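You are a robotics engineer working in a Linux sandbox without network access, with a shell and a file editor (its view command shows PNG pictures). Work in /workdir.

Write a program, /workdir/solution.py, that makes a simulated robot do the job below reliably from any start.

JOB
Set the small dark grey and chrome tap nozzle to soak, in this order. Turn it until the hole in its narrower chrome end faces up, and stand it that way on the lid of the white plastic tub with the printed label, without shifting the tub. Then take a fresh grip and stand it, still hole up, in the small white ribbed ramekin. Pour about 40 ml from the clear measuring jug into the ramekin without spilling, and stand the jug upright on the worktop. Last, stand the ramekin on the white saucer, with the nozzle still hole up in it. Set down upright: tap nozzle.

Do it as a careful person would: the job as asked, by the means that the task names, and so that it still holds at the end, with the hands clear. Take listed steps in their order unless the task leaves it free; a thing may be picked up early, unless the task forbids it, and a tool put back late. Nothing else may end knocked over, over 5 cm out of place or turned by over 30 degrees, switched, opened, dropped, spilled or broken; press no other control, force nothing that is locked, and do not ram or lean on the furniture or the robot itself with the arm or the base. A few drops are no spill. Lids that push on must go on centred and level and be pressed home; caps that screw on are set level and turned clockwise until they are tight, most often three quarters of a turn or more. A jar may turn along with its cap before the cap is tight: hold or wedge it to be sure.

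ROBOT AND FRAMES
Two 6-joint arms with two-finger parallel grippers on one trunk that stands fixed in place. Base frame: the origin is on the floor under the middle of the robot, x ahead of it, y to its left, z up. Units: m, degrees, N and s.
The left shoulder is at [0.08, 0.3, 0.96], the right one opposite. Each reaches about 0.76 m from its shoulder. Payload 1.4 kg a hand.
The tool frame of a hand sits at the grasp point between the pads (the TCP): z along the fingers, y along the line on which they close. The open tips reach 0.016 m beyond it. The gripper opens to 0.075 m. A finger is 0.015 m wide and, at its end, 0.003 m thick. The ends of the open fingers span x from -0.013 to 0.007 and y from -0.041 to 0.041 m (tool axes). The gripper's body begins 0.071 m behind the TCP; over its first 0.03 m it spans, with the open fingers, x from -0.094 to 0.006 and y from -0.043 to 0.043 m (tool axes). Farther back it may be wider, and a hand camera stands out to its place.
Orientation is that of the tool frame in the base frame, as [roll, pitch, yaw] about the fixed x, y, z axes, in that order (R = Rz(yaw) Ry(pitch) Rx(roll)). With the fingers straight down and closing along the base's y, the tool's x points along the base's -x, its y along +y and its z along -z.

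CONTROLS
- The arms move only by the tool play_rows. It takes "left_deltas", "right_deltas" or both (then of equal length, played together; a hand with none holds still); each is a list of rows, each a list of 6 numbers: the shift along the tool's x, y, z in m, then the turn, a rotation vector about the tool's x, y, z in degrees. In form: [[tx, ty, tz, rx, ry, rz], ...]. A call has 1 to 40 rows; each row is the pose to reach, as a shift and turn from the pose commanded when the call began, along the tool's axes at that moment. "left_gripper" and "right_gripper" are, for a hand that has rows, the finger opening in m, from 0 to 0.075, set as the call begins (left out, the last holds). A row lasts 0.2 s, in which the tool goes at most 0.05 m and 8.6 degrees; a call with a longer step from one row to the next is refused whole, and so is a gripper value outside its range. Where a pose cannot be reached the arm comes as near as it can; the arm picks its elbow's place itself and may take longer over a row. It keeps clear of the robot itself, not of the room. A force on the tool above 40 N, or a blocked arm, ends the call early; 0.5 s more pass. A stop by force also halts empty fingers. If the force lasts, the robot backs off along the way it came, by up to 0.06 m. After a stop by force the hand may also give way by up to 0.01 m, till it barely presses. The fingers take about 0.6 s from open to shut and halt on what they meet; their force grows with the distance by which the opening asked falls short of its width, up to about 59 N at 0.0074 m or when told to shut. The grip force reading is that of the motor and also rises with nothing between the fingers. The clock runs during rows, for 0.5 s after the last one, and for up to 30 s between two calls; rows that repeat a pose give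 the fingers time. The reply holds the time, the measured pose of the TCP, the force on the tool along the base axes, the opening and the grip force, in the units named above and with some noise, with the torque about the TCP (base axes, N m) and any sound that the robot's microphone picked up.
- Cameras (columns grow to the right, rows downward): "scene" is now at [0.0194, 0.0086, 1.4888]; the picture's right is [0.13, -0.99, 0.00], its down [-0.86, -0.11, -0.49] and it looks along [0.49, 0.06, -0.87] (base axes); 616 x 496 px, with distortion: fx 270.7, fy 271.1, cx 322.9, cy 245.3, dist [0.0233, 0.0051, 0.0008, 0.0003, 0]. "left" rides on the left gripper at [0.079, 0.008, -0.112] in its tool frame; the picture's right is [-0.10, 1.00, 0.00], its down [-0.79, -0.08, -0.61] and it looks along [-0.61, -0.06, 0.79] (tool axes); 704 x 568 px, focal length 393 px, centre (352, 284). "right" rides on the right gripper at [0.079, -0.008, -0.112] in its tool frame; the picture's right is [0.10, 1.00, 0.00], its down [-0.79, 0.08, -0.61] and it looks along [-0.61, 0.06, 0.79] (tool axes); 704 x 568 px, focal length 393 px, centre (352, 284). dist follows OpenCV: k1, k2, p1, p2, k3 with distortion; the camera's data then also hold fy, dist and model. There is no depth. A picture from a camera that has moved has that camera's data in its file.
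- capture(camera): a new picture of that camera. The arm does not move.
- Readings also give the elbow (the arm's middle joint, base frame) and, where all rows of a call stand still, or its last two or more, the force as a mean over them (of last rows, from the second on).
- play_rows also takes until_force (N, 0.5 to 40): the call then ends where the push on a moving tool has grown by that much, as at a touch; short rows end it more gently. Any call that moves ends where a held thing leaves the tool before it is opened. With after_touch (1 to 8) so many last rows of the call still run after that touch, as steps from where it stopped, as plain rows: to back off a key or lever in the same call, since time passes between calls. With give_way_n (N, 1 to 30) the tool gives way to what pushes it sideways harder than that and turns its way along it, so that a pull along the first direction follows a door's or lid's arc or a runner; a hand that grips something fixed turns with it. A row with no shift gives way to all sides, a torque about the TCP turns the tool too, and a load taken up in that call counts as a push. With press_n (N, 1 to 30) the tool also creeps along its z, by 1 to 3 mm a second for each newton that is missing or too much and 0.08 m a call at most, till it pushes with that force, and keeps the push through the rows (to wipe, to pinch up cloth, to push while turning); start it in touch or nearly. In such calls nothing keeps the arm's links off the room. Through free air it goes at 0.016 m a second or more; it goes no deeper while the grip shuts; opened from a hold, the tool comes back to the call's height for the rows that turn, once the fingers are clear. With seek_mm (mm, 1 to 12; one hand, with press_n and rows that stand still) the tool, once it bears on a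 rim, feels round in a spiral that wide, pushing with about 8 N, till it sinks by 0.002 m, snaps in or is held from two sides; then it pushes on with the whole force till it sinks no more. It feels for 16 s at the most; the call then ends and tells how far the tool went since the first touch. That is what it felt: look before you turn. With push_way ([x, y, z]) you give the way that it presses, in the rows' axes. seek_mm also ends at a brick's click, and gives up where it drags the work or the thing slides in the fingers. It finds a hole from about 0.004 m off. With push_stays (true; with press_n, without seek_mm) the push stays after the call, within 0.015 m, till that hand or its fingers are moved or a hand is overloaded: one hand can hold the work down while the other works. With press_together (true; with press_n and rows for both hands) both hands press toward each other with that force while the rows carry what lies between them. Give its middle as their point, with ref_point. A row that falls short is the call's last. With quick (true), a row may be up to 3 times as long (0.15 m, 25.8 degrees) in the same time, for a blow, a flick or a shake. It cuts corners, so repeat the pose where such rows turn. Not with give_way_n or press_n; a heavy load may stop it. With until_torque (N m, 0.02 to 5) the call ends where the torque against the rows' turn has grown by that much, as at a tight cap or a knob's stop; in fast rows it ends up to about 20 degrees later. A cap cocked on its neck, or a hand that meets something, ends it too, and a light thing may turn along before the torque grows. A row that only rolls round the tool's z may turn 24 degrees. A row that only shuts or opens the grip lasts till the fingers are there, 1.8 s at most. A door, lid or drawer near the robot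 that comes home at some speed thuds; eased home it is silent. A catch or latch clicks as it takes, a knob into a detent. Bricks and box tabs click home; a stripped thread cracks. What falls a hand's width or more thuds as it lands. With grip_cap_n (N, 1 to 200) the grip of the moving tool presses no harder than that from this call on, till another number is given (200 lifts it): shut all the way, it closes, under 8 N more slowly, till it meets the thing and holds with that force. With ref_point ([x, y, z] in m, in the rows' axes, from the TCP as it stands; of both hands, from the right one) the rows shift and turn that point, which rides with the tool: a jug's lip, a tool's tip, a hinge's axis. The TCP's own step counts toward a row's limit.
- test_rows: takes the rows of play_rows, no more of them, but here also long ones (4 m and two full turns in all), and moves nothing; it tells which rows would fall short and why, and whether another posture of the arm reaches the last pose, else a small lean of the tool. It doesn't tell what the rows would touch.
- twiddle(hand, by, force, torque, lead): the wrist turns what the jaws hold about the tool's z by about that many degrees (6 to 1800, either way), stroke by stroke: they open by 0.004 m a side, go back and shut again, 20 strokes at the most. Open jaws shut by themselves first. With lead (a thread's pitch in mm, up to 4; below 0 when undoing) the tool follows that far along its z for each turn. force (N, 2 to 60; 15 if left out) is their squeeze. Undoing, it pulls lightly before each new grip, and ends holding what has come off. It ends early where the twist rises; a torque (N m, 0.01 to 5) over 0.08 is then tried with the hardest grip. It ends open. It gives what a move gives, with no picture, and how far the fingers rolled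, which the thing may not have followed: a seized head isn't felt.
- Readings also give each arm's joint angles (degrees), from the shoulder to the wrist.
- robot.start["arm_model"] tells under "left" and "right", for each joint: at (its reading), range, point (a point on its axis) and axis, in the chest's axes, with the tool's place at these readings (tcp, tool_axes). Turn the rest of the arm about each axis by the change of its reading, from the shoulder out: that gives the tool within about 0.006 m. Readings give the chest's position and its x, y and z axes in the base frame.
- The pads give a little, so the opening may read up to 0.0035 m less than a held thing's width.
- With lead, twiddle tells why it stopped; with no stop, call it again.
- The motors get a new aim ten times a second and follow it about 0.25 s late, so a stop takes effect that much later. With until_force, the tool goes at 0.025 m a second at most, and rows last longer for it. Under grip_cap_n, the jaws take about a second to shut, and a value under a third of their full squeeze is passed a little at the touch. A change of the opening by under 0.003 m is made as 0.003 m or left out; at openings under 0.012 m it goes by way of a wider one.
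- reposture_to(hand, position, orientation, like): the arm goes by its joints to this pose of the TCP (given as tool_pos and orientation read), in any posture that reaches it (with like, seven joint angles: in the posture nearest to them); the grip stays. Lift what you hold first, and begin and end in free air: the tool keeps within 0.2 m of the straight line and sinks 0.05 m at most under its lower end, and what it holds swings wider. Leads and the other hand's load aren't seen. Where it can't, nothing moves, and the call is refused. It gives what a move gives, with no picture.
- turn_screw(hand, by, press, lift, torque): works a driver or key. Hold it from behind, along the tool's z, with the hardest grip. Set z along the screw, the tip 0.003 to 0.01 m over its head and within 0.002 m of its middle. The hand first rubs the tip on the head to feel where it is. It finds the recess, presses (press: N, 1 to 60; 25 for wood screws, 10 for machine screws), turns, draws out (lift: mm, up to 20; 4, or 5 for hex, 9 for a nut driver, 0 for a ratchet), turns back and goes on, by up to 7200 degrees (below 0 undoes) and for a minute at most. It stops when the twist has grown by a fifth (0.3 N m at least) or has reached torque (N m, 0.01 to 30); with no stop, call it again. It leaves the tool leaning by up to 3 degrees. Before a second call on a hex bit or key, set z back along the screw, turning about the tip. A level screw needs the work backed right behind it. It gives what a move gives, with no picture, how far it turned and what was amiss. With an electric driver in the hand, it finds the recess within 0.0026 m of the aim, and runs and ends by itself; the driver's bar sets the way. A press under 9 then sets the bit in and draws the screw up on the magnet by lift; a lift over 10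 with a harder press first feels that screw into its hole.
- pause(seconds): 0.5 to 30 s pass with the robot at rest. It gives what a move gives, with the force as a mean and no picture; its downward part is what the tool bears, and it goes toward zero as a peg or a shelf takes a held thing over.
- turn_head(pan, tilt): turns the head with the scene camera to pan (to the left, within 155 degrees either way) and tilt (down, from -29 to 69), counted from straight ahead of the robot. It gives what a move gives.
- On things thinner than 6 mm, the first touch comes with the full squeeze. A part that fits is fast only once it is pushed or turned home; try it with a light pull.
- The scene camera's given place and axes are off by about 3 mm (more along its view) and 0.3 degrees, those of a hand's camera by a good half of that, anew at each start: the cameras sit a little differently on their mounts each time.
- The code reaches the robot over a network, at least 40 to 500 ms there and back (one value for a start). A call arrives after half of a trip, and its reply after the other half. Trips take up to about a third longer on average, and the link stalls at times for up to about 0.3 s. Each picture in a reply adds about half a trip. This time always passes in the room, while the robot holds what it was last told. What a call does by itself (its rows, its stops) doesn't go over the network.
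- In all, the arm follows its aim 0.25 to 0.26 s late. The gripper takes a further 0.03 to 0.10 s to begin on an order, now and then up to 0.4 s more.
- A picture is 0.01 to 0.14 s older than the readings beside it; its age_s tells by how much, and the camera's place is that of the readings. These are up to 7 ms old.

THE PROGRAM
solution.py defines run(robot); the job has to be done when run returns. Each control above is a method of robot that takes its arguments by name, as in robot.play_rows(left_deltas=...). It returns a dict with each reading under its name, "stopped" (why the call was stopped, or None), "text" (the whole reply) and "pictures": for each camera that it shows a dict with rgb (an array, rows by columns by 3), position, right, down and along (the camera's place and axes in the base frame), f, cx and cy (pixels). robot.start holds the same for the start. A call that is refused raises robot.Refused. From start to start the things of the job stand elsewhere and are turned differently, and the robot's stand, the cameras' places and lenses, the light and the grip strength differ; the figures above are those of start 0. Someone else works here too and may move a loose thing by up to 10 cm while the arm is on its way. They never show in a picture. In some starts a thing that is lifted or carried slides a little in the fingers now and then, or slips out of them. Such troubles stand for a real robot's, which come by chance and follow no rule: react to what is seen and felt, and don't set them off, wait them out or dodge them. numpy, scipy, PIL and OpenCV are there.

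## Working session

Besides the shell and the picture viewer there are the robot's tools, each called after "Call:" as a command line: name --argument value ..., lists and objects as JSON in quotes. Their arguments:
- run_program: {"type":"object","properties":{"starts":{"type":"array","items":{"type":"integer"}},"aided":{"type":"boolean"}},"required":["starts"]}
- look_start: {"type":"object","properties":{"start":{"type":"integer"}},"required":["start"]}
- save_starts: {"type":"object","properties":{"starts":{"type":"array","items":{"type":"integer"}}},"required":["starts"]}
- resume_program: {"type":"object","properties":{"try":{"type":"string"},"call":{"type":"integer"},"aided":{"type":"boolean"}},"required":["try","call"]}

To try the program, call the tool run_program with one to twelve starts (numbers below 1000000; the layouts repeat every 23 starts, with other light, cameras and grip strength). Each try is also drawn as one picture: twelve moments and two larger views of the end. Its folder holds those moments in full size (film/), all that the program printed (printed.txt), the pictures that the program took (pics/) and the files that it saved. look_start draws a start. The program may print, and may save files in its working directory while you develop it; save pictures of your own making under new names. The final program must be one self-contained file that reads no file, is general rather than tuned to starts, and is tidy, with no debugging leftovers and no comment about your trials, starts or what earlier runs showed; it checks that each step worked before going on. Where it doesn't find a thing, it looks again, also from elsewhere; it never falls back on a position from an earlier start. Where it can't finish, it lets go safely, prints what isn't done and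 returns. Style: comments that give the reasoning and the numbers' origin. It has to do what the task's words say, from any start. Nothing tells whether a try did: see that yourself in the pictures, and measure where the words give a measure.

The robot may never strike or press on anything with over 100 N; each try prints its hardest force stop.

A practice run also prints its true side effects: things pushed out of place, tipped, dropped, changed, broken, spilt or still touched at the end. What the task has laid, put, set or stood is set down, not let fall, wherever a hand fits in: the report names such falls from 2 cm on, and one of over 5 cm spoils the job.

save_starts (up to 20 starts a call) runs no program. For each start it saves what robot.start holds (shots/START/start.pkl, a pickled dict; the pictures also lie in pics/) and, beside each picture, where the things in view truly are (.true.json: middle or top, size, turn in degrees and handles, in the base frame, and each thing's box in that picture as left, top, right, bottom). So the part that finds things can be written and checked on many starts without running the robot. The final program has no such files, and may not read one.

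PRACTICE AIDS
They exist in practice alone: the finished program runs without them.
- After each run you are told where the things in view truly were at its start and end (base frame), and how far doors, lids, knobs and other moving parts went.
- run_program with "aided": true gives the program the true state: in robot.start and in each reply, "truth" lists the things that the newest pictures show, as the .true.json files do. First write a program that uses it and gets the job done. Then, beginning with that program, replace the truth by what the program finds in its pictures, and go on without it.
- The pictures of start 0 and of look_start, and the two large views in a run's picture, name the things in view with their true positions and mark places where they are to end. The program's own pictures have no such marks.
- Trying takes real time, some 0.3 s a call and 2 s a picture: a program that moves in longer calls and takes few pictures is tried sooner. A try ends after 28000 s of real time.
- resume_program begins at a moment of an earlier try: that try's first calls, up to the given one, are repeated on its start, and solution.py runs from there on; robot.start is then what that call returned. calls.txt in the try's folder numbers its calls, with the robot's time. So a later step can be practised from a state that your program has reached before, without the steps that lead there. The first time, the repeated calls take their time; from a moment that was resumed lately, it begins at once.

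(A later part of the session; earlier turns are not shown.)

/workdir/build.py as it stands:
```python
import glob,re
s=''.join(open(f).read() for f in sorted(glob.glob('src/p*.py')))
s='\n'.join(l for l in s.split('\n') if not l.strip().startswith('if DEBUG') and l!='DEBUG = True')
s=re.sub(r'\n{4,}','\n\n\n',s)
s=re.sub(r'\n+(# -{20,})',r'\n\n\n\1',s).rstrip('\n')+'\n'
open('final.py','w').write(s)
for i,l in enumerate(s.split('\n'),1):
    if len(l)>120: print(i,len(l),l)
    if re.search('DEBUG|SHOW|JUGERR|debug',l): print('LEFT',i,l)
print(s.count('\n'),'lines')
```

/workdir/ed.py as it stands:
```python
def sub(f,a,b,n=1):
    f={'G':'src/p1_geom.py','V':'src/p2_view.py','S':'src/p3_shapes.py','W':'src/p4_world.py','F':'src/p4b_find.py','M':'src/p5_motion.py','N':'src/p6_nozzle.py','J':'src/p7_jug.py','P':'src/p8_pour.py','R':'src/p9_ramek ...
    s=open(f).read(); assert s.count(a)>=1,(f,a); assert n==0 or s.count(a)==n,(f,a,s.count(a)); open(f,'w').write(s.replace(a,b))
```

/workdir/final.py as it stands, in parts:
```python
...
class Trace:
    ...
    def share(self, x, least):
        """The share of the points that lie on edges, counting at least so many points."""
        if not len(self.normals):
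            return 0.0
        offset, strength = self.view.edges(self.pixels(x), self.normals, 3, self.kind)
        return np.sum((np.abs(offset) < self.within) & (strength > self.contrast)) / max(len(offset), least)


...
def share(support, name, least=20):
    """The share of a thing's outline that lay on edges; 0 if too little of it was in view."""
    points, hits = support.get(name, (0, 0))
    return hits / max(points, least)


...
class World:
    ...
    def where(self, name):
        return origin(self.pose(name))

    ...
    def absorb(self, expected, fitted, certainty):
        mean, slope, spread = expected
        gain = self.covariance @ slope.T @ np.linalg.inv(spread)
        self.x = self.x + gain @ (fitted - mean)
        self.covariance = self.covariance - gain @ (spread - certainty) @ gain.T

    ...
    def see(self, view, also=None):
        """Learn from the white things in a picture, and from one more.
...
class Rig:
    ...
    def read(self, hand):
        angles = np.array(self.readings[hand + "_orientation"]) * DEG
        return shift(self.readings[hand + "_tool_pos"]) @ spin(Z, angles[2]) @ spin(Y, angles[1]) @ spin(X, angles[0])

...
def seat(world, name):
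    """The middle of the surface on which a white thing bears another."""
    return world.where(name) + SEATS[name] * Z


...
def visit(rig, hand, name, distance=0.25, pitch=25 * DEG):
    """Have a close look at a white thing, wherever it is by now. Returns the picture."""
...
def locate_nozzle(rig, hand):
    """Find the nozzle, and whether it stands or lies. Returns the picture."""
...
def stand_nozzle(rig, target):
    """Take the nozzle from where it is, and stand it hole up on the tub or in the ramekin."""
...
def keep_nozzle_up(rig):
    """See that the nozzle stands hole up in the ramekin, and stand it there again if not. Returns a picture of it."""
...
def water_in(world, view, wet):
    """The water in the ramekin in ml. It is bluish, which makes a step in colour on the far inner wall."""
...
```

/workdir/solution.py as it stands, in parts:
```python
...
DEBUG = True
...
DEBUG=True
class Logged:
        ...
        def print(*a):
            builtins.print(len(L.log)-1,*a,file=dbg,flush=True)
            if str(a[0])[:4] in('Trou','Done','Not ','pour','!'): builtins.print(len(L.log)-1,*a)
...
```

View /workdir/v/a.png

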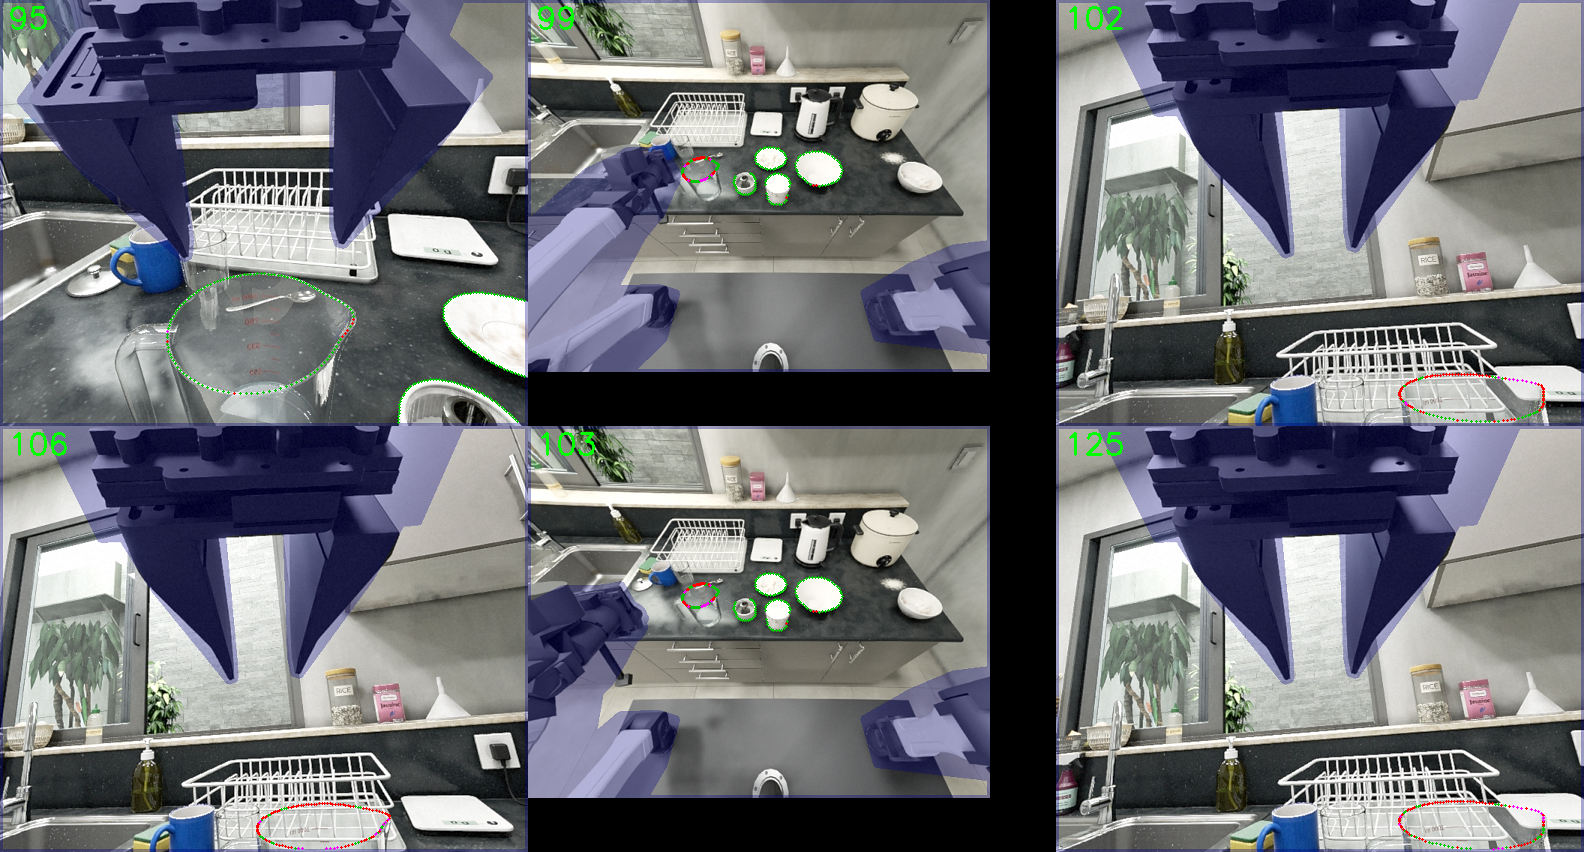

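```bash
cd /workdir; cat > /tmp/e6.py <<'E'
from ed import sub
sub('R','''steps=0):  # the water stays low''','''steps=0):  # no stepping aside with water in the hand''')
sub('R','''TRIES = 8
''','''TRIES = 8  # for each step: enough for a slip and a moved thing, and for setting both right
FAULTS = Trouble, ValueError, LookupError, cv2.error  # a picture that shows too little can leave a fit without points
''')
sub('R','''except (Trouble, rig.robot.Refused) as trouble''','''except (*FAULTS, rig.robot.Refused) as trouble''')
sub('R','''except (Trouble, robot.Refused) as trouble''','''except (*FAULTS, robot.Refused) as trouble''')
E
PYTHONPATH=. python /tmp/e6.py; python build.py; rm -rf bak/src10; cp -r src bak/src10; cp final.py solution.py; python -c "import solution"; grep -n -i -E "\b(starts?|trials?|runs?|earlier)\b" solution.py | grep -E '#|"""' | cut -c1-150; grep -n "open(\|pickle\|truth" solution.py; python - <<'E'
import ast,re
s=open('/workdir/solution.py').read(); t=ast.parse(s)
names=[n.name for n in ast.walk(t) if isinstance(n,(ast.FunctionDef,ast.ClassDef))]+[x.id for n in t.body if isinstance(n,ast.Assign) for tg in n.targets for x in ast.walk(tg) if isinstance(x,ast.Name)]
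print('unused:',[n for n in set(names) if len(re.findall(r'\b'+n+r'\b',s))<2])
for f in ast.walk(t):
    if isinstance(f,ast.FunctionDef):
        st={x.id for x in ast.walk(f) if isinstance(x,ast.Name) and isinstance(x.ctx,ast.Store)}; ld={x.id for x in ast.walk(f) if isinstance(x,ast.Name) and isinstance(x.ctx,ast.Load)}
        u=st-ld-{'_'}
        if u: print(f.name,u)
E
```

```text
2236 lines
101:    """Poses along the straight way from start to end, both included; the way is the last stack axis."""
125:# Sizes as robot.start["arm_model"] gives them with the arm stretched out ahead.
584:        """Start a thing's place anew, as good to about 2 cm."""
1115:        """Run through joint readings. `learn` takes the miss at the end into the lead of the next move.
1812:    """Where the stream is to enter the ramekin: it runs along the gap beside the nozzle, where that is wider."""
1822:    # The stream lands 0 to 1 cm ahead of the lip. While nothing can run, the jug keeps farther off.
2051:        """Take a picture; learn from it how much water has run, and whether the lip is still in its place."""
2060:        world.water = reading if earlier is None else max(reading, world.water)  # ripples may spoil a reading
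2070:        # A degree of tilt lifts about 15 ml above the lip. That runs off as over a weir, at 0.05 ml/s
unused: []
nozzle_views {'size'}
free_nozzle {'merit'}
stand_ramekin {'view'}
check_result {'view'}
aim {'z'}
```

```bash
cd /workdir; cat > /tmp/e7.py <<'E'
from ed import sub
sub('N','for host, middle, size in sorted(','for host, middle, _ in sorted(')
sub('N','''    regions = [(host, seat(world, host), 1.0''','''    # Each region has a head start in that order: the host that the nozzle was last on most, the worktop least.
    regions = [(host, seat(world, host), 1.0''')
sub('N','has a head start in that order','is favoured in that order by its third number')
sub('N','''    # Each region is favoured in that order by its third number: the host that the nozzle was last on most, the worktop least.
''','''    # The third number counts as that much nearer: what bore the nozzle last comes first, and vessels before worktop.
''')
sub('N','''    merit, grip, aligned, width, place, floor, host = max''','''    _, grip, aligned, width, place, floor, host = max''')
sub('N',"print('free', merit, width","print('free', width")
sub('N','''    """See that the nozzle stands hole up in the ramekin, and stand it there again if not. Returns a picture of it."""
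    view = locate_nozzle(rig, "right")
    if rig.world.host == "ramekin" and not rig.world.lying:
        return view
    stand_nozzle(rig, "ramekin")
    return visit(rig, "right", "ramekin")
''','''    """See that the nozzle stands hole up in the ramekin, and stand it there again if not."""
    locate_nozzle(rig, "right")
    if rig.world.host != "ramekin" or rig.world.lying:
        stand_nozzle(rig, "ramekin")
''')
sub('N','''whether it stands or lies. Returns the picture."""''','''whether it stands or lies."""''')
sub('N','''            world.see(view, "nozzle")
            return view
''','''            world.see(view, "nozzle")
            return
''')
sub('R','''    view = keep_nozzle_up(rig)
    if DEBUG: print('volume', water_in(world, view, True), view.debug)
''','''    keep_nozzle_up(rig)
''')
sub('R','''    view = keep_nozzle_up(rig)
    if DEBUG: print('volume', water_in(world, view, True), view.debug, (world.where("ramekin") - world.where("saucer")) * 1e3)
''','''    keep_nozzle_up(rig)
''')
sub('W','''        z = np.concatenate([np.zeros(6)] + [self.x[self.slot[name]] for name in names])
        smooth''','''        smooth''')
sub('W','''            self.absorb(expected, z, certainty)
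        return share(support, "fingers")
''','''            self.absorb(expected, z, certainty)
''')
sub('M','''OTHER = {"left": "right", "right": "left"}


Taken''','''OTHER = {"left": "right", "right": "left"}

Taken''')
E
PYTHONPATH=. python /tmp/e7.py; python build.py; grep -n "locate_nozzle(\|keep_nozzle_up(\|see_fingers(" final.py; sed -n '/^def nozzle_views/,/^def locate_nozzle/p' final.py; rm -rf bak/src10; cp -r src bak/src10; cp final.py solution.py; python -c "import solution"
```

```text
2232 lines
644:    def see_fingers(self, view, gap):
1461:        rig.world.see_fingers(View(hand, rig.call("capture", camera=hand)["pictures"][hand]), rig.gap(hand))
1608:def locate_nozzle(rig, hand):
1744:    locate_nozzle(rig, hand)
1750:        locate_nozzle(rig, hand)
1774:    locate_nozzle(rig, hand)
1779:def keep_nozzle_up(rig):
1781:    locate_nozzle(rig, "right")
2091:        keep_nozzle_up(rig)
2153:    keep_nozzle_up(rig)
2181:    keep_nozzle_up(rig)
def nozzle_views(rig, hand):
    """Pictures of where the nozzle may be, the nearest to its last place first.

    Each comes with what would bear the nozzle there, and with the middle and half width of the region.
    """
    world = rig.world
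    last = world.where("nozzle" if "nozzle" in world.floor else "bowl")
    tiles = places_about(last * [1, 1, 0] + WORKTOP * Z, 0.42, 0.14)
    tiles = tiles[(np.abs(tiles - WORK_AREA[0])[:, :2] < WORK_AREA[1]).all(1)]
    tiles = tiles[tiles[:, 0] < 0.7]  # farther out the hand could not point down at it
    # The third number counts as that much nearer: what bore the nozzle last comes first, and vessels before worktop.
    regions = [(host, seat(world, host), 1.0 if host == world.host else 0.05) for host in RINGS]
    regions += [(None, tile, -0.01) for tile in tiles]
    for host, middle, _ in sorted(regions, key=lambda region: np.linalg.norm((region[1] - last)[:2]) - region[2]):
        if host:
            for distance, pitch in ((0.22, 20 * DEG), (0.2, 2 * DEG)):
                view = visit(rig, hand, host, distance, pitch)
                yield view, host, seat(world, host), LEEWAY[host]
        elif view := peer(rig, hand, middle, 0.27):
            yield view, None, middle, 0.09
            # Its band may be hidden or in shadow, but the chrome glints: by about 0.8, as little else does.
            spots = places_about(middle, 0.16, 0.004)
            busy = sample(blur(glints(world, view), 8), view.project(spots + 0.02 * Z))
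            if busy.max() > 0.72 and (view := peer(rig, hand, spots[busy.argmax()], 0.24)):
                yield view, None, spots[busy.argmax()], 0.05


def locate_nozzle(rig, hand):
```

Call:
run_program --starts '[161,162,163,164,165,167,168,169,170,171,172,173]' --aided false

```text
start 161: the program ran to its end; ended at 569 s after 243 calls; force stops 0; side effects: none; picture: runs/040_start161/film.png
truly, at the start (base frame, m): tap nozzle middle [0.555, -0.302, 0.876], turned 159.0 degrees; tub lid middle [0.483, -0.085, 0.936], turned 131.0 degrees; ramekin top [0.42, 0.084, 0.858], turned -98.0 degrees; measuring jug middle [0.507, 0.323, 0.922], turned -115.0 degrees; ramekin middle [0.42, 0.084, 0.873], turned -98.0 degrees; right worktop top [0.72, -0.15, 0.85], turned -90.0 degrees; used saucer top [0.662, -0.02, 0.856], turned -91.0 degrees; noodle bowl middle [0.55, -0.3, 0.892], turned -90.0 degrees; scouring paste tub middle [0.483, -0.085, 0.896], turned 131.0 degrees; top drawer middle [0.674, 0.25, 0.734], slid to 0.0 (shut 0.0, open 0.575); teaspoon middle [0.685, 0.205, 0.857], turned -68.0 degrees; tumbler middle [0.715, 0.325, 0.896], turned -90.0 degrees; mug middle [0.695, 0.42, 0.897], turned 145.0 degrees; left food cupboard door middle [0.429, -0.251, 0.486], turned to 0.0 degrees (shut 0.0, open 108.0)
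truly, at the end (base frame, m): tap nozzle middle [0.66, -0.016, 0.895], turned -55.0 degrees; tub lid middle [0.483, -0.085, 0.936], turned 131.0 degrees; ramekin top [0.665, -0.018, 0.866], turned -102.0 degrees; measuring jug middle [0.505, 0.35, 0.922], turned 141.0 degrees; ramekin middle [0.664, -0.019, 0.881], turned -102.0 degrees; right worktop top [0.72, -0.15, 0.85], turned -90.0 degrees
truly, parts that move: top drawer slides from 0 (shut) to 575 (open) mm: 0 at the start, 0 to 0 on the way, 0 at the end; left food cupboard door turns from 0 (shut) to 108 (open) degrees: 0 at the start, 0 to 0 on the way, 0 at the end; kettle switch turns from 0 (shut) to 14 (open) degrees: 0 at the start, 0 to 0 on the way, 0 at the end; kettle lid turns from 0 (shut) to 82 (open) degrees: -0 at the start, -0 to -0 on the way, -0 at the end; kitchen scale tare button slides from 0 (shut) to 2 (open) mm: -0 at the start, -0 to -0 on the way, -0 at the end; second drawer slides from 0 (shut) to 575 (open) mm: 0 at the start, 0 to 0 on the way, 0 at the end
Done: the nozzle soaks hole up in the ramekin on the saucer, in about 44 ml.

start 162: the program ran to its end; ended at 603 s after 252 calls; force stops 0; side effects: none; picture: runs/040_start162/film.png
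truly, at the start (base frame, m): tap nozzle middle [0.555, -0.302, 0.876], turned 159.0 degrees; tub lid middle [0.541, -0.116, 0.936], turned -11.0 degrees; ramekin top [0.525, 0.018, 0.858], turned 83.0 degrees; measuring jug middle [0.458, 0.299, 0.922], turned -83.0 degrees; ramekin middle [0.525, 0.018, 0.873], turned 83.0 degrees; right worktop top [0.72, -0.15, 0.85], turned -90.0 degrees; used saucer top [0.68, 0.0, 0.856], turned -90.0 degrees; noodle bowl middle [0.55, -0.3, 0.892], turned -90.0 degrees; scouring paste tub middle [0.541, -0.116, 0.896], turned -11.0 degrees; teaspoon middle [0.685, 0.205, 0.857], turned -68.0 degrees; top drawer middle [0.674, 0.25, 0.734], slid to 0.0 (shut 0.0, open 0.575); left food cupboard door middle [0.429, -0.251, 0.486], turned to 0.0 degrees (shut 0.0, open 108.0); tumbler middle [0.715, 0.325, 0.896], turned -90.0 degrees; mug middle [0.695, 0.42, 0.897], turned 145.0 degrees
truly, at the end (base frame, m): tap nozzle middle [0.679, 0.001, 0.895], turned -62.0 degrees; tub lid middle [0.541, -0.116, 0.936], turned -11.0 degrees; ramekin top [0.683, -0.002, 0.866], turned 65.0 degrees; measuring jug middle [0.443, 0.332, 0.922], turned 157.0 degrees; ramekin middle [0.683, -0.001, 0.881], turned 65.0 degrees; right worktop top [0.72, -0.15, 0.85], turned -90.0 degrees; used saucer top [0.681, 0.002, 0.856], turned -92.0 degrees
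truly, parts that move: top drawer slides from 0 (shut) to 575 (open) mm: 0 at the start, 0 to 0 on the way, 0 at the end; left food cupboard door turns from 0 (shut) to 108 (open) degrees: 0 at the start, 0 to 0 on the way, 0 at the end; kettle switch turns from 0 (shut) to 14 (open) degrees: 0 at the start, 0 to 0 on the way, 0 at the end; kitchen scale tare button slides from 0 (shut) to 2 (open) mm: -0 at the start, -0 to -0 on the way, -0 at the end; kettle lid turns from 0 (shut) to 82 (open) degrees: -0 at the start, -0 to -0 on the way, -0 at the end; second drawer slides from 0 (shut) to 575 (open) mm: 0 at the start, 0 to 0 on the way, 0 at the end
Done: the nozzle soaks hole up in the ramekin on the saucer, in about 43 ml.

start 163: the program ran to its end; ended at 464 s after 226 calls; force stops 0; side effects: none; picture: runs/040_start163/film.png
truly, at the start (base frame, m): tap nozzle middle [0.555, -0.352, 0.876], turned 159.0 degrees; tub lid middle [0.474, -0.095, 0.936], turned 50.0 degrees; ramekin top [0.455, 0.087, 0.858], turned 124.0 degrees; measuring jug middle [0.478, 0.292, 0.922], turned 37.0 degrees; ramekin middle [0.455, 0.087, 0.873], turned 124.0 degrees; right worktop top [0.72, -0.2, 0.85], turned -90.0 degrees; used saucer top [0.716, -0.154, 0.856], turned -6.0 degrees; noodle bowl middle [0.55, -0.35, 0.892], turned -90.0 degrees; scouring paste tub middle [0.474, -0.095, 0.896], turned 50.0 degrees; mug middle [0.695, 0.37, 0.897], turned 145.0 degrees; tumbler middle [0.715, 0.275, 0.896], turned -90.0 degrees; top drawer middle [0.674, 0.2, 0.734], slid to 0.0 (shut 0.0, open 0.575); left food cupboard door middle [0.429, -0.301, 0.486], turned to 0.0 degrees (shut 0.0, open 108.0); teaspoon middle [0.685, 0.155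, 0.857], turned -68.0 degrees; sink plug middle [0.688, 0.483, 0.865], turned -90.0 degrees; saucer middle [0.716, -0.154, 0.86], turned -6.0 degrees
truly, at the end (base frame, m): tap nozzle middle [0.715, -0.154, 0.893], turned -44.0 degrees; tub lid middle [0.474, -0.095, 0.936], turned 50.0 degrees; ramekin top [0.716, -0.154, 0.864], turned 124.0 degrees; measuring jug middle [0.479, 0.29, 0.922], turned 36.0 degrees; ramekin middle [0.716, -0.154, 0.879], turned 124.0 degrees; right worktop top [0.72, -0.2, 0.85], turned -90.0 degrees; used saucer top [0.716, -0.154, 0.856], turned -6.0 degrees
truly, parts that move: top drawer slides from 0 (shut) to 575 (open) mm: 0 at the start, 0 to 0 on the way, 0 at the end; left food cupboard door turns from 0 (shut) to 108 (open) degrees: 0 at the start, 0 to 0 on the way, 0 at the end; kettle switch turns from 0 (shut) to 14 (open) degrees: 0 at the start, 0 to 0 on the way, 0 at the end; kettle lid turns from 0 (shut) to 82 (open) degrees: -0 at the start, -0 to -0 on the way, -0 at the end; kitchen scale tare button slides from 0 (shut) to 2 (open) mm: -0 at the start, -0 to -0 on the way, -0 at the end; second drawer slides from 0 (shut) to 575 (open) mm: 0 at the start, 0 to 0 on the way, 0 at the end
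Done: the nozzle soaks hole up in the ramekin on the saucer, in about 38 ml.

start 164: the program ran to its end; ended at 527 s after 240 calls; force stops 0; side effects: none; picture: runs/040_start164/film.png
truly, at the start (base frame, m): tap nozzle middle [0.555, -0.302, 0.876], turned 159.0 degrees; tub lid middle [0.438, -0.038, 0.936], turned -75.0 degrees; ramekin top [0.444, 0.13, 0.858], turned -57.0 degrees; measuring jug middle [0.462, 0.31, 0.922], turned 19.0 degrees; ramekin middle [0.444, 0.13, 0.873], turned -57.0 degrees; right worktop top [0.72, -0.15, 0.85], turned -90.0 degrees; used saucer top [0.66, 0.028, 0.856], turned 0.0 degrees; noodle bowl middle [0.55, -0.3, 0.892], turned -90.0 degrees; scouring paste tub middle [0.438, -0.038, 0.896], turned -75.0 degrees; mug middle [0.695, 0.42, 0.897], turned 145.0 degrees; left food cupboard door middle [0.429, -0.251, 0.486], turned to 0.0 degrees (shut 0.0, open 108.0); top drawer middle [0.674, 0.25, 0.734], slid to 0.0 (shut 0.0, open 0.575); tumbler middle [0.715, 0.325, 0.896], turned -90.0 degrees; sink plug middle [0.688, 0.533, 0.865], turned -90.0 degrees; teaspoon middle [0.685, 0.205, 0.857], turned -68.0 degrees
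truly, at the end (base frame, m): tap nozzle middle [0.663, 0.029, 0.895], turned -52.0 degrees; tub lid middle [0.438, -0.038, 0.936], turned -75.0 degrees; ramekin top [0.664, 0.029, 0.866], turned -62.0 degrees; measuring jug middle [0.447, 0.318, 0.922], turned 98.0 degrees; ramekin middle [0.664, 0.029, 0.881], turned -62.0 degrees; right worktop top [0.72, -0.15, 0.85], turned -90.0 degrees; used saucer top [0.661, 0.03, 0.856], turned -2.0 degrees
truly, parts that move: left food cupboard door turns from 0 (shut) to 108 (open) degrees: 0 at the start, 0 to 0 on the way, 0 at the end; top drawer slides from 0 (shut) to 575 (open) mm: 0 at the start, 0 to 0 on the way, 0 at the end; kettle switch turns from 0 (shut) to 14 (open) degrees: 0 at the start, 0 to 0 on the way, 0 at the end; kettle lid turns from 0 (shut) to 82 (open) degrees: -0 at the start, -0 to -0 on the way, -0 at the end; kitchen scale tare button slides from 0 (shut) to 2 (open) mm: -0 at the start, -0 to -0 on the way, -0 at the end; second drawer slides from 0 (shut) to 575 (open) mm: 0 at the start, 0 to 0 on the way, 0 at the end
Done: the nozzle soaks hole up in the ramekin on the saucer, in about 41 ml.

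start 165: the program ran to its end; ended at 702 s after 302 calls; force stops 0; side effects: none; picture: runs/040_start165/film.png
truly, at the start (base frame, m): tap nozzle middle [0.555, -0.302, 0.876], turned 159.0 degrees; tub lid middle [0.443, -0.069, 0.936], turned -71.0 degrees; ramekin top [0.549, 0.118, 0.858], turned 86.0 degrees; measuring jug middle [0.474, 0.292, 0.922], turned -33.0 degrees; ramekin middle [0.549, 0.118, 0.873], turned 86.0 degrees; right worktop top [0.72, -0.15, 0.85], turned -90.0 degrees; used saucer top [0.655, -0.065, 0.856], turned 111.0 degrees; noodle bowl middle [0.55, -0.3, 0.892], turned -90.0 degrees; scouring paste tub middle [0.443, -0.069, 0.896], turned -71.0 degrees; teaspoon middle [0.685, 0.205, 0.857], turned -68.0 degrees; top drawer middle [0.674, 0.25, 0.734], slid to 0.0 (shut 0.0, open 0.575); left food cupboard door middle [0.429, -0.251, 0.486], turned to 0.0 degrees (shut 0.0, open 108.0); saucer middle [0.655, -0.065, 0.86], turned 111.0 degrees; tumbler middle [0.715, 0.325, 0.896], turned -90.0 degrees; mug middle [0.695, 0.42, 0.897], turned 145.0 degrees
truly, at the end (base frame, m): tap nozzle middle [0.671, -0.063, 0.897], turned -56.0 degrees; tub lid middle [0.443, -0.069, 0.936], turned -71.0 degrees; ramekin top [0.664, -0.064, 0.867], turned 79.0 degrees; measuring jug middle [0.466, 0.311, 0.922], turned 68.0 degrees; ramekin middle [0.663, -0.064, 0.882], turned 79.0 degrees; right worktop top [0.72, -0.15, 0.85], turned -90.0 degrees; used saucer top [0.655, -0.065, 0.856], turned 111.0 degrees
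truly, parts that move: top drawer slides from 0 (shut) to 575 (open) mm: 0 at the start, 0 to 0 on the way, 0 at the end; left food cupboard door turns from 0 (shut) to 108 (open) degrees: 0 at the start, 0 to 0 on the way, 0 at the end; kettle switch turns from 0 (shut) to 14 (open) degrees: 0 at the start, 0 to 0 on the way, 0 at the end; kettle lid turns from 0 (shut) to 82 (open) degrees: -0 at the start, -0 to -0 on the way, -0 at the end; kitchen scale tare button slides from 0 (shut) to 2 (open) mm: -0 at the start, -0 to -0 on the way, -0 at the end; second drawer slides from 0 (shut) to 575 (open) mm: 0 at the start, 0 to 0 on the way, 0 at the end
Trouble (stand the ramekin on the saucer): a move was stopped: stopped in row 5 (right hand): the arm was blocked; the commanded pose is now the measured one.
Trouble (stand the ramekin on the saucer): a move was stopped: stopped in row 20 (right hand): the arm was blocked; the commanded pose is now the measured one.
Done: the nozzle soaks hole up in the ramekin on the saucer, in about 41 ml.

start 167: the program ran to its end; ended at 442 s after 225 calls; force stops 0; side effects: none; picture: runs/040_start167/film.png
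truly, at the start (base frame, m): tap nozzle middle [0.555, -0.302, 0.876], turned 159.0 degrees; tub lid middle [0.453, -0.133, 0.936], turned -89.0 degrees; ramekin top [0.456, 0.061, 0.858], turned 51.0 degrees; measuring jug middle [0.48, 0.291, 0.922], turned 107.0 degrees; ramekin middle [0.456, 0.061, 0.873], turned 51.0 degrees; right worktop top [0.72, -0.15, 0.85], turned -90.0 degrees; used saucer top [0.66, -0.096, 0.856], turned 7.0 degrees; scouring paste tub middle [0.453, -0.133, 0.896], turned -89.0 degrees; noodle bowl middle [0.55, -0.3, 0.892], turned -90.0 degrees; top drawer middle [0.674, 0.25, 0.734], slid to 0.0 (shut 0.0, open 0.575); teaspoon middle [0.685, 0.205, 0.857], turned -68.0 degrees; saucer middle [0.66, -0.096, 0.86], turned 7.0 degrees; tumbler middle [0.715, 0.325, 0.896], turned -90.0 degrees; mug middle [0.695, 0.42, 0.897], turned 145.0 degrees; left food cupboard door middle [0.429, -0.251, 0.486], turned to 0.0 degrees (shut 0.0, open 108.0); sink plug middle [0.688, 0.533, 0.865], turned -90.0 degrees
truly, at the end (base frame, m): tap nozzle middle [0.66, -0.09, 0.895], turned -56.0 degrees; tub lid middle [0.453, -0.133, 0.936], turned -89.0 degrees; ramekin top [0.663, -0.096, 0.866], turned 42.0 degrees; measuring jug middle [0.478, 0.293, 0.922], turned 107.0 degrees; ramekin middle [0.662, -0.096, 0.881], turned 42.0 degrees; right worktop top [0.72, -0.15, 0.85], turned -90.0 degrees; used saucer top [0.66, -0.096, 0.856], turned 7.0 degrees
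truly, parts that move: top drawer slides from 0 (shut) to 575 (open) mm: 0 at the start, 0 to 0 on the way, 0 at the end; left food cupboard door turns from 0 (shut) to 108 (open) degrees: 0 at the start, 0 to 0 on the way, 0 at the end; kettle switch turns from 0 (shut) to 14 (open) degrees: 0 at the start, 0 to 0 on the way, 0 at the end; kettle lid turns from 0 (shut) to 82 (open) degrees: -0 at the start, -0 to -0 on the way, -0 at the end; kitchen scale tare button slides from 0 (shut) to 2 (open) mm: -0 at the start, -0 to -0 on the way, -0 at the end; second drawer slides from 0 (shut) to 575 (open) mm: 0 at the start, 0 to 0 on the way, 0 at the end
Done: the nozzle soaks hole up in the ramekin on the saucer, in about 45 ml.

start 168: the program ran to its end; ended at 602 s after 233 calls; force stops 0; side effects: none; picture: runs/040_start168/film.png
truly, at the start (base frame, m): tap nozzle middle [0.555, -0.402, 0.876], turned 159.0 degrees; tub lid middle [0.485, -0.18, 0.936], turned 73.0 degrees; ramekin top [0.452, -0.045, 0.858], turned -160.0 degrees; measuring jug middle [0.482, 0.192, 0.922], turned -25.0 degrees; ramekin middle [0.452, -0.045, 0.873], turned -160.0 degrees; right worktop top [0.72, -0.25, 0.85], turned -90.0 degrees; used saucer top [0.732, -0.176, 0.856], turned -37.0 degrees; noodle bowl middle [0.55, -0.4, 0.892], turned -90.0 degrees; rice bowl middle [0.52, -0.81, 0.884], turned -90.0 degrees; mug middle [0.695, 0.32, 0.897], turned 145.0 degrees; sink plug middle [0.688, 0.433, 0.865], turned -90.0 degrees; tumbler middle [0.715, 0.225, 0.896], turned -90.0 degrees; top drawer middle [0.674, 0.15, 0.734], slid to 0.0 (shut 0.0, open 0.575); teaspoon middle [0.685, 0.105, 0.857], turned -68.0 degrees; scouring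 paste tub middle [0.485, -0.18, 0.896], turned 73.0 degrees
truly, at the end (base frame, m): tap nozzle middle [0.732, -0.177, 0.893], turned -62.0 degrees; tub lid middle [0.485, -0.18, 0.936], turned 73.0 degrees; ramekin top [0.732, -0.178, 0.864], turned -165.0 degrees; measuring jug middle [0.47, 0.218, 0.922], turned 74.0 degrees; ramekin middle [0.732, -0.178, 0.879], turned -165.0 degrees; right worktop top [0.72, -0.25, 0.85], turned -90.0 degrees; used saucer top [0.732, -0.176, 0.856], turned -37.0 degrees
truly, parts that move: top drawer slides from 0 (shut) to 575 (open) mm: 0 at the start, 0 to 0 on the way, 0 at the end; kettle switch turns from 0 (shut) to 14 (open) degrees: 0 at the start, 0 to 0 on the way, 0 at the end; kettle lid turns from 0 (shut) to 82 (open) degrees: -0 at the start, -0 to -0 on the way, -0 at the end; electric pot heat dial turns from 210 (shut) to 0 (open) degrees: 210 at the start, 210 to 210 on the way, 210 at the end; kitchen scale tare button slides from 0 (shut) to 2 (open) mm: -0 at the start, -0 to -0 on the way, -0 at the end; second drawer slides from 0 (shut) to 575 (open) mm: 0 at the start, 0 to 0 on the way, 0 at the end
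Done: the nozzle soaks hole up in the ramekin on the saucer, in about 40 ml.

start 169: the program ran to its end; ended at 465 s after 215 calls; force stops 0; side effects: none; picture: runs/040_start169/film.png
truly, at the start (base frame, m): tap nozzle middle [0.505, -0.353, 0.876], turned 161.0 degrees; tub lid middle [0.432, -0.135, 0.936], turned -167.0 degrees; ramekin top [0.434, -0.01, 0.858], turned 18.0 degrees; measuring jug middle [0.441, 0.333, 0.922], turned 58.0 degrees; ramekin middle [0.434, -0.01, 0.873], turned 18.0 degrees; right worktop top [0.67, -0.2, 0.85], turned -90.0 degrees; used saucer top [0.606, -0.025, 0.856], turned -176.0 degrees; teaspoon middle [0.635, 0.155, 0.857], turned -68.0 degrees; tumbler middle [0.665, 0.275, 0.896], turned -90.0 degrees; top drawer middle [0.624, 0.2, 0.734], slid to 0.0 (shut 0.0, open 0.575); mug middle [0.645, 0.37, 0.897], turned 145.0 degrees; saucer middle [0.606, -0.025, 0.86], turned -176.0 degrees; rice bowl middle [0.47, -0.76, 0.884], turned -90.0 degrees; noodle bowl middle [0.5, -0.351, 0.892], turned -88.0 degrees; second drawer middle [0.624, 0.2, 0.6], slid to 0.0 (shut 0.0, open 0.575); scouring paste tub middle [0.432, -0.135, 0.896], turned -167.0 degrees
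truly, at the end (base frame, m): tap nozzle middle [0.607, -0.022, 0.893], turned -33.0 degrees; tub lid middle [0.432, -0.135, 0.936], turned -168.0 degrees; ramekin top [0.606, -0.026, 0.864], turned 29.0 degrees; measuring jug middle [0.443, 0.331, 0.922], turned 58.0 degrees; ramekin middle [0.606, -0.026, 0.879], turned 29.0 degrees; right worktop top [0.67, -0.2, 0.85], turned -90.0 degrees; used saucer top [0.606, -0.025, 0.856], turned -176.0 degrees
truly, parts that move: top drawer slides from 0 (shut) to 575 (open) mm: 0 at the start, 0 to 0 on the way, 0 at the end; second drawer slides from 0 (shut) to 575 (open) mm: 0 at the start, 0 to 0 on the way, 0 at the end; right food cupboard door turns from 0 (shut) to 108 (open) degrees: 0 at the start, 0 to 0 on the way, 0 at the end; kettle switch turns from 0 (shut) to 14 (open) degrees: 0 at the start, 0 to 0 on the way, 0 at the end; kettle lid turns from 0 (shut) to 82 (open) degrees: -0 at the start, -0 to -0 on the way, -0 at the end; kitchen scale tare button slides from 0 (shut) to 2 (open) mm: -0 at the start, -0 to -0 on the way, -0 at the end
Done: the nozzle soaks hole up in the ramekin on the saucer, in about 43 ml.

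start 170: the program ran to its end; ended at 635 s after 250 calls; force stops 0; side effects: none; picture: runs/040_start170/film.png
truly, at the start (base frame, m): tap nozzle middle [0.505, -0.302, 0.876], turned 159.0 degrees; tub lid middle [0.468, -0.109, 0.936], turned -10.0 degrees; ramekin top [0.478, 0.028, 0.858], turned 28.0 degrees; measuring jug middle [0.408, 0.275, 0.922], turned -126.0 degrees; ramekin middle [0.478, 0.028, 0.873], turned 28.0 degrees; right worktop top [0.67, -0.15, 0.85], turned -90.0 degrees; used saucer top [0.63, 0.0, 0.856], turned -90.0 degrees; tumbler middle [0.665, 0.325, 0.896], turned -90.0 degrees; teaspoon middle [0.635, 0.205, 0.857], turned -68.0 degrees; noodle bowl middle [0.5, -0.3, 0.892], turned -90.0 degrees; mug middle [0.645, 0.42, 0.897], turned 145.0 degrees; top drawer middle [0.624, 0.25, 0.734], slid to 0.0 (shut 0.0, open 0.575); scouring paste tub middle [0.468, -0.109, 0.896], turned -10.0 degrees; sink plug middle [0.638, 0.533, 0.865], turned -90.0 degrees; second drawer middle [0.624, 0.25, 0.6], slid to 0.0 (shut 0.0, open 0.575); saucer middle [0.63, 0.0, 0.86], turned -90.0 degrees
truly, at the end (base frame, m): tap nozzle middle [0.627, -0.003, 0.893], turned -47.0 degrees; tub lid middle [0.468, -0.109, 0.936], turned -11.0 degrees; ramekin top [0.629, 0.001, 0.864], turned 46.0 degrees; measuring jug middle [0.407, 0.306, 0.922], turned 127.0 degrees; ramekin middle [0.629, 0.001, 0.879], turned 46.0 degrees; right worktop top [0.67, -0.15, 0.85], turned -90.0 degrees; used saucer top [0.63, 0.0, 0.856], turned -90.0 degrees
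truly, parts that move: top drawer slides from 0 (shut) to 575 (open) mm: 0 at the start, 0 to 0 on the way, 0 at the end; second drawer slides from 0 (shut) to 575 (open) mm: 0 at the start, 0 to 0 on the way, 0 at the end; left food cupboard door turns from 0 (shut) to 108 (open) degrees: 0 at the start, 0 to 0 on the way, 0 at the end; kettle switch turns from 0 (shut) to 14 (open) degrees: 0 at the start, 0 to 0 on the way, 0 at the end; kitchen scale tare button slides from 0 (shut) to 2 (open) mm: -0 at the start, -0 to -0 on the way, -0 at the end; kettle lid turns from 0 (shut) to 82 (open) degrees: -0 at the start, -0 to -0 on the way, -0 at the end
Done: the nozzle soaks hole up in the ramekin on the saucer, in about 44 ml.

start 171: the program ran to its end; ended at 510 s after 239 calls; force stops 0; side effects: none; picture: runs/040_start171/film.png
truly, at the start (base frame, m): tap nozzle middle [0.555, -0.302, 0.876], turned 159.0 degrees; tub lid middle [0.424, -0.049, 0.936], turned -8.0 degrees; ramekin top [0.428, 0.068, 0.858], turned 98.0 degrees; measuring jug middle [0.486, 0.221, 0.922], turned -157.0 degrees; ramekin middle [0.428, 0.068, 0.873], turned 98.0 degrees; right worktop top [0.72, -0.15, 0.85], turned -90.0 degrees; used saucer top [0.661, -0.03, 0.856], turned -95.0 degrees; noodle bowl middle [0.55, -0.3, 0.892], turned -90.0 degrees; scouring paste tub middle [0.424, -0.049, 0.896], turned -8.0 degrees; top drawer middle [0.674, 0.25, 0.734], slid to 0.0 (shut 0.0, open 0.575); teaspoon middle [0.685, 0.205, 0.857], turned -68.0 degrees; tumbler middle [0.715, 0.325, 0.896], turned -90.0 degrees; mug middle [0.695, 0.42, 0.897], turned 145.0 degrees; left food cupboard door middle [0.429, -0.251, 0.486], turned to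 0.0 degrees (shut 0.0, open 108.0); saucer middle [0.661, -0.03, 0.86], turned -95.0 degrees; sink plug middle [0.688, 0.533, 0.865], turned -90.0 degrees
truly, at the end (base frame, m): tap nozzle middle [0.671, -0.028, 0.896], turned -52.0 degrees; tub lid middle [0.424, -0.049, 0.936], turned -8.0 degrees; ramekin top [0.667, -0.025, 0.867], turned 103.0 degrees; measuring jug middle [0.496, 0.248, 0.922], turned 113.0 degrees; ramekin middle [0.666, -0.026, 0.882], turned 103.0 degrees; right worktop top [0.72, -0.15, 0.85], turned -90.0 degrees; used saucer top [0.661, -0.03, 0.856], turned -95.0 degrees
truly, parts that move: top drawer slides from 0 (shut) to 575 (open) mm: 0 at the start, 0 to 0 on the way, 0 at the end; left food cupboard door turns from 0 (shut) to 108 (open) degrees: 0 at the start, 0 to 0 on the way, 0 at the end; kettle switch turns from 0 (shut) to 14 (open) degrees: 0 at the start, 0 to 0 on the way, 0 at the end; kettle lid turns from 0 (shut) to 82 (open) degrees: -0 at the start, -0 to -0 on the way, -0 at the end; kitchen scale tare button slides from 0 (shut) to 2 (open) mm: -0 at the start, -0 to -0 on the way, -0 at the end; electric pot heat dial turns from 210 (shut) to 0 (open) degrees: 210 at the start, 210 to 210 on the way, 210 at the end; second drawer slides from 0 (shut) to 575 (open) mm: 0 at the start, 0 to 0 on the way, 0 at the end
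Done: the nozzle soaks hole up in the ramekin on the saucer, in about 40 ml.

start 172: the program ran to its end; ended at 551 s after 244 calls; force stops 0; side effects: none; picture: runs/040_start172/film.png
truly, at the start (base frame, m): tap nozzle middle [0.555, -0.302, 0.876], turned 159.0 degrees; tub lid middle [0.537, -0.038, 0.936], turned -77.0 degrees; ramekin top [0.416, 0.074, 0.858], turned 5.0 degrees; measuring jug middle [0.472, 0.28, 0.922], turned -160.0 degrees; ramekin middle [0.416, 0.074, 0.873], turned 5.0 degrees; right worktop top [0.72, -0.15, 0.85], turned -90.0 degrees; used saucer top [0.723, -0.094, 0.856], turned -171.0 degrees; noodle bowl middle [0.55, -0.3, 0.892], turned -90.0 degrees; mug middle [0.695, 0.42, 0.897], turned 145.0 degrees; sink plug middle [0.688, 0.533, 0.865], turned -90.0 degrees; tumbler middle [0.715, 0.325, 0.896], turned -90.0 degrees; scouring paste tub middle [0.537, -0.038, 0.896], turned -77.0 degrees; top drawer middle [0.674, 0.25, 0.734], slid to 0.0 (shut 0.0, open 0.575); teaspoon middle [0.685, 0.205, 0.857], turned -68.0 degrees; left food cupboard door middle [0.429, -0.251, 0.486], turned to 0.0 degrees (shut 0.0, open 108.0); second drawer middle [0.674, 0.25, 0.6], slid to 0.0 (shut 0.0, open 0.575)
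truly, at the end (base frame, m): tap nozzle middle [0.729, -0.09, 0.893], turned -38.0 degrees; tub lid middle [0.537, -0.038, 0.936], turned -77.0 degrees; ramekin top [0.727, -0.094, 0.864], turned 9.0 degrees; measuring jug middle [0.479, 0.3, 0.922], turned 99.0 degrees; ramekin middle [0.727, -0.094, 0.879], turned 9.0 degrees; right worktop top [0.72, -0.15, 0.85], turned -90.0 degrees; used saucer top [0.726, -0.093, 0.856], turned -172.0 degrees
truly, parts that move: top drawer slides from 0 (shut) to 575 (open) mm: 0 at the start, 0 to 0 on the way, 0 at the end; left food cupboard door turns from 0 (shut) to 108 (open) degrees: 0 at the start, 0 to 0 on the way, 0 at the end; second drawer slides from 0 (shut) to 575 (open) mm: 0 at the start, 0 to 0 on the way, 0 at the end; kettle switch turns from 0 (shut) to 14 (open) degrees: 0 at the start, 0 to 0 on the way, 0 at the end; kitchen scale tare button slides from 0 (shut) to 2 (open) mm: -0 at the start, -0 to -0 on the way, -0 at the end; kettle lid turns from 0 (shut) to 82 (open) degrees: -0 at the start, -0 to -0 on the way, -0 at the end
Done: the nozzle soaks hole up in the ramekin on the saucer, in about 37 ml.

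start 173: the program ran to its end; ended at 524 s after 241 calls; force stops 0; side effects: none; picture: runs/040_start173/film.png
truly, at the start (base frame, m): tap nozzle middle [0.555, -0.302, 0.876], turned 159.0 degrees; tub lid middle [0.499, -0.061, 0.936], turned -77.0 degrees; ramekin top [0.453, 0.073, 0.858], turned 143.0 degrees; measuring jug middle [0.446, 0.282, 0.922], turned -68.0 degrees; ramekin middle [0.453, 0.073, 0.873], turned 143.0 degrees; right worktop top [0.72, -0.15, 0.85], turned -90.0 degrees; used saucer top [0.709, -0.077, 0.856], turned -141.0 degrees; noodle bowl middle [0.55, -0.3, 0.892], turned -90.0 degrees; scouring paste tub middle [0.499, -0.061, 0.896], turned -77.0 degrees; left food cupboard door middle [0.429, -0.251, 0.486], turned to 0.0 degrees (shut 0.0, open 108.0)
truly, at the end (base frame, m): tap nozzle middle [0.713, -0.077, 0.893], turned -54.0 degrees; tub lid middle [0.499, -0.061, 0.936], turned -77.0 degrees; ramekin top [0.709, -0.078, 0.864], turned 145.0 degrees; measuring jug middle [0.455, 0.296, 0.922], turned 47.0 degrees; ramekin middle [0.709, -0.078, 0.879], turned 145.0 degrees; right worktop top [0.72, -0.15, 0.85], turned -90.0 degrees; used saucer top [0.709, -0.077, 0.856], turned -142.0 degrees
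truly, parts that move: left food cupboard door turns from 0 (shut) to 108 (open) degrees: 0 at the start, 0 to 0 on the way, 0 at the end; top drawer slides from 0 (shut) to 575 (open) mm: 0 at the start, 0 to 0 on the way, 0 at the end; kettle switch turns from 0 (shut) to 14 (open) degrees: 0 at the start, 0 to 0 on the way, 0 at the end; kitchen scale tare button slides from 0 (shut) to 2 (open) mm: -0 at the start, -0 to -0 on the way, -0 at the end; kettle lid turns from 0 (shut) to 82 (open) degrees: -0 at the start, -0 to -0 on the way, -0 at the end; second drawer slides from 0 (shut) to 575 (open) mm: 0 at the start, 0 to 0 on the way, 0 at the end
Done: the nozzle soaks hole up in the ramekin on the saucer, in about 41 ml.
```

```bash
cd /workdir; ls runs/040_start165; cat runs/040_start165/printed.txt | tail -40; tail -60 runs/040_start165/calls.txt | cut -c1-220; cmp final.py solution.py && echo same
```

```text
calls.txt
film
film.png
pics
printed.txt
solution.py
Trouble (stand the ramekin on the saucer): a move was stopped: stopped in row 5 (right hand): the arm was blocked; the commanded pose is now the measured one.
Trouble (stand the ramekin on the saucer): a move was stopped: stopped in row 20 (right hand): the arm was blocked; the commanded pose is now the measured one.
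Done: the nozzle soaks hole up in the ramekin on the saucer, in about 41 ml.
243 551.3 s play_rows
244 552.8 s pause
245 553.1 s capture
246 562.9 s play_rows
247 564.4 s pause
248 564.7 s capture
249 568.6 s play_rows
250 570.4 s play_rows
251 572.8 s play_rows
252 576.4 s play_rows
253 578.2 s play_rows
254 580.7 s play_rows
255 582.3 s play_rows
256 587.6 s play_rows
257 587.9 s capture
258 591.4 s play_rows
259 593.2 s play_rows
260 595.0 s play_rows
261 596.8 s play_rows
262 598.5 s play_rows
263 600.7 s play_rows
264 602.9 s play_rows
265 605.1 s play_rows
266 606.5 s play_rows
267 609.2 s play_rows
268 613.0 s play_rows
269 614.6 s pause
270 614.9 s capture
271 618.5 s play_rows
272 620.0 s pause
273 620.4 s capture
274 635.8 s play_rows
275 637.3 s pause
276 637.6 s capture
277 641.1 s play_rows
278 642.6 s play_rows
279 645.9 s play_rows
280 647.3 s play_rows
281 652.8 s play_rows
282 655.6 s play_rows
283 655.9 s capture
284 657.1 s play_rows
285 665.3 s play_rows
286 666.8 s pause
287 667.1 s capture
288 667.9 s capture
289 669.6 s play_rows
290 672.4 s play_rows
291 674.6 s play_rows
292 676.1 s play_rows
293 677.1 s play_rows
294 678.5 s play_rows
295 681.2 s play_rows
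296 684.3 s play_rows
297 685.8 s pause
298 686.1 s capture
299 689.7 s play_rows
300 691.2 s pause
301 691.6 s capture
302 702.1 s play_rows
same
```

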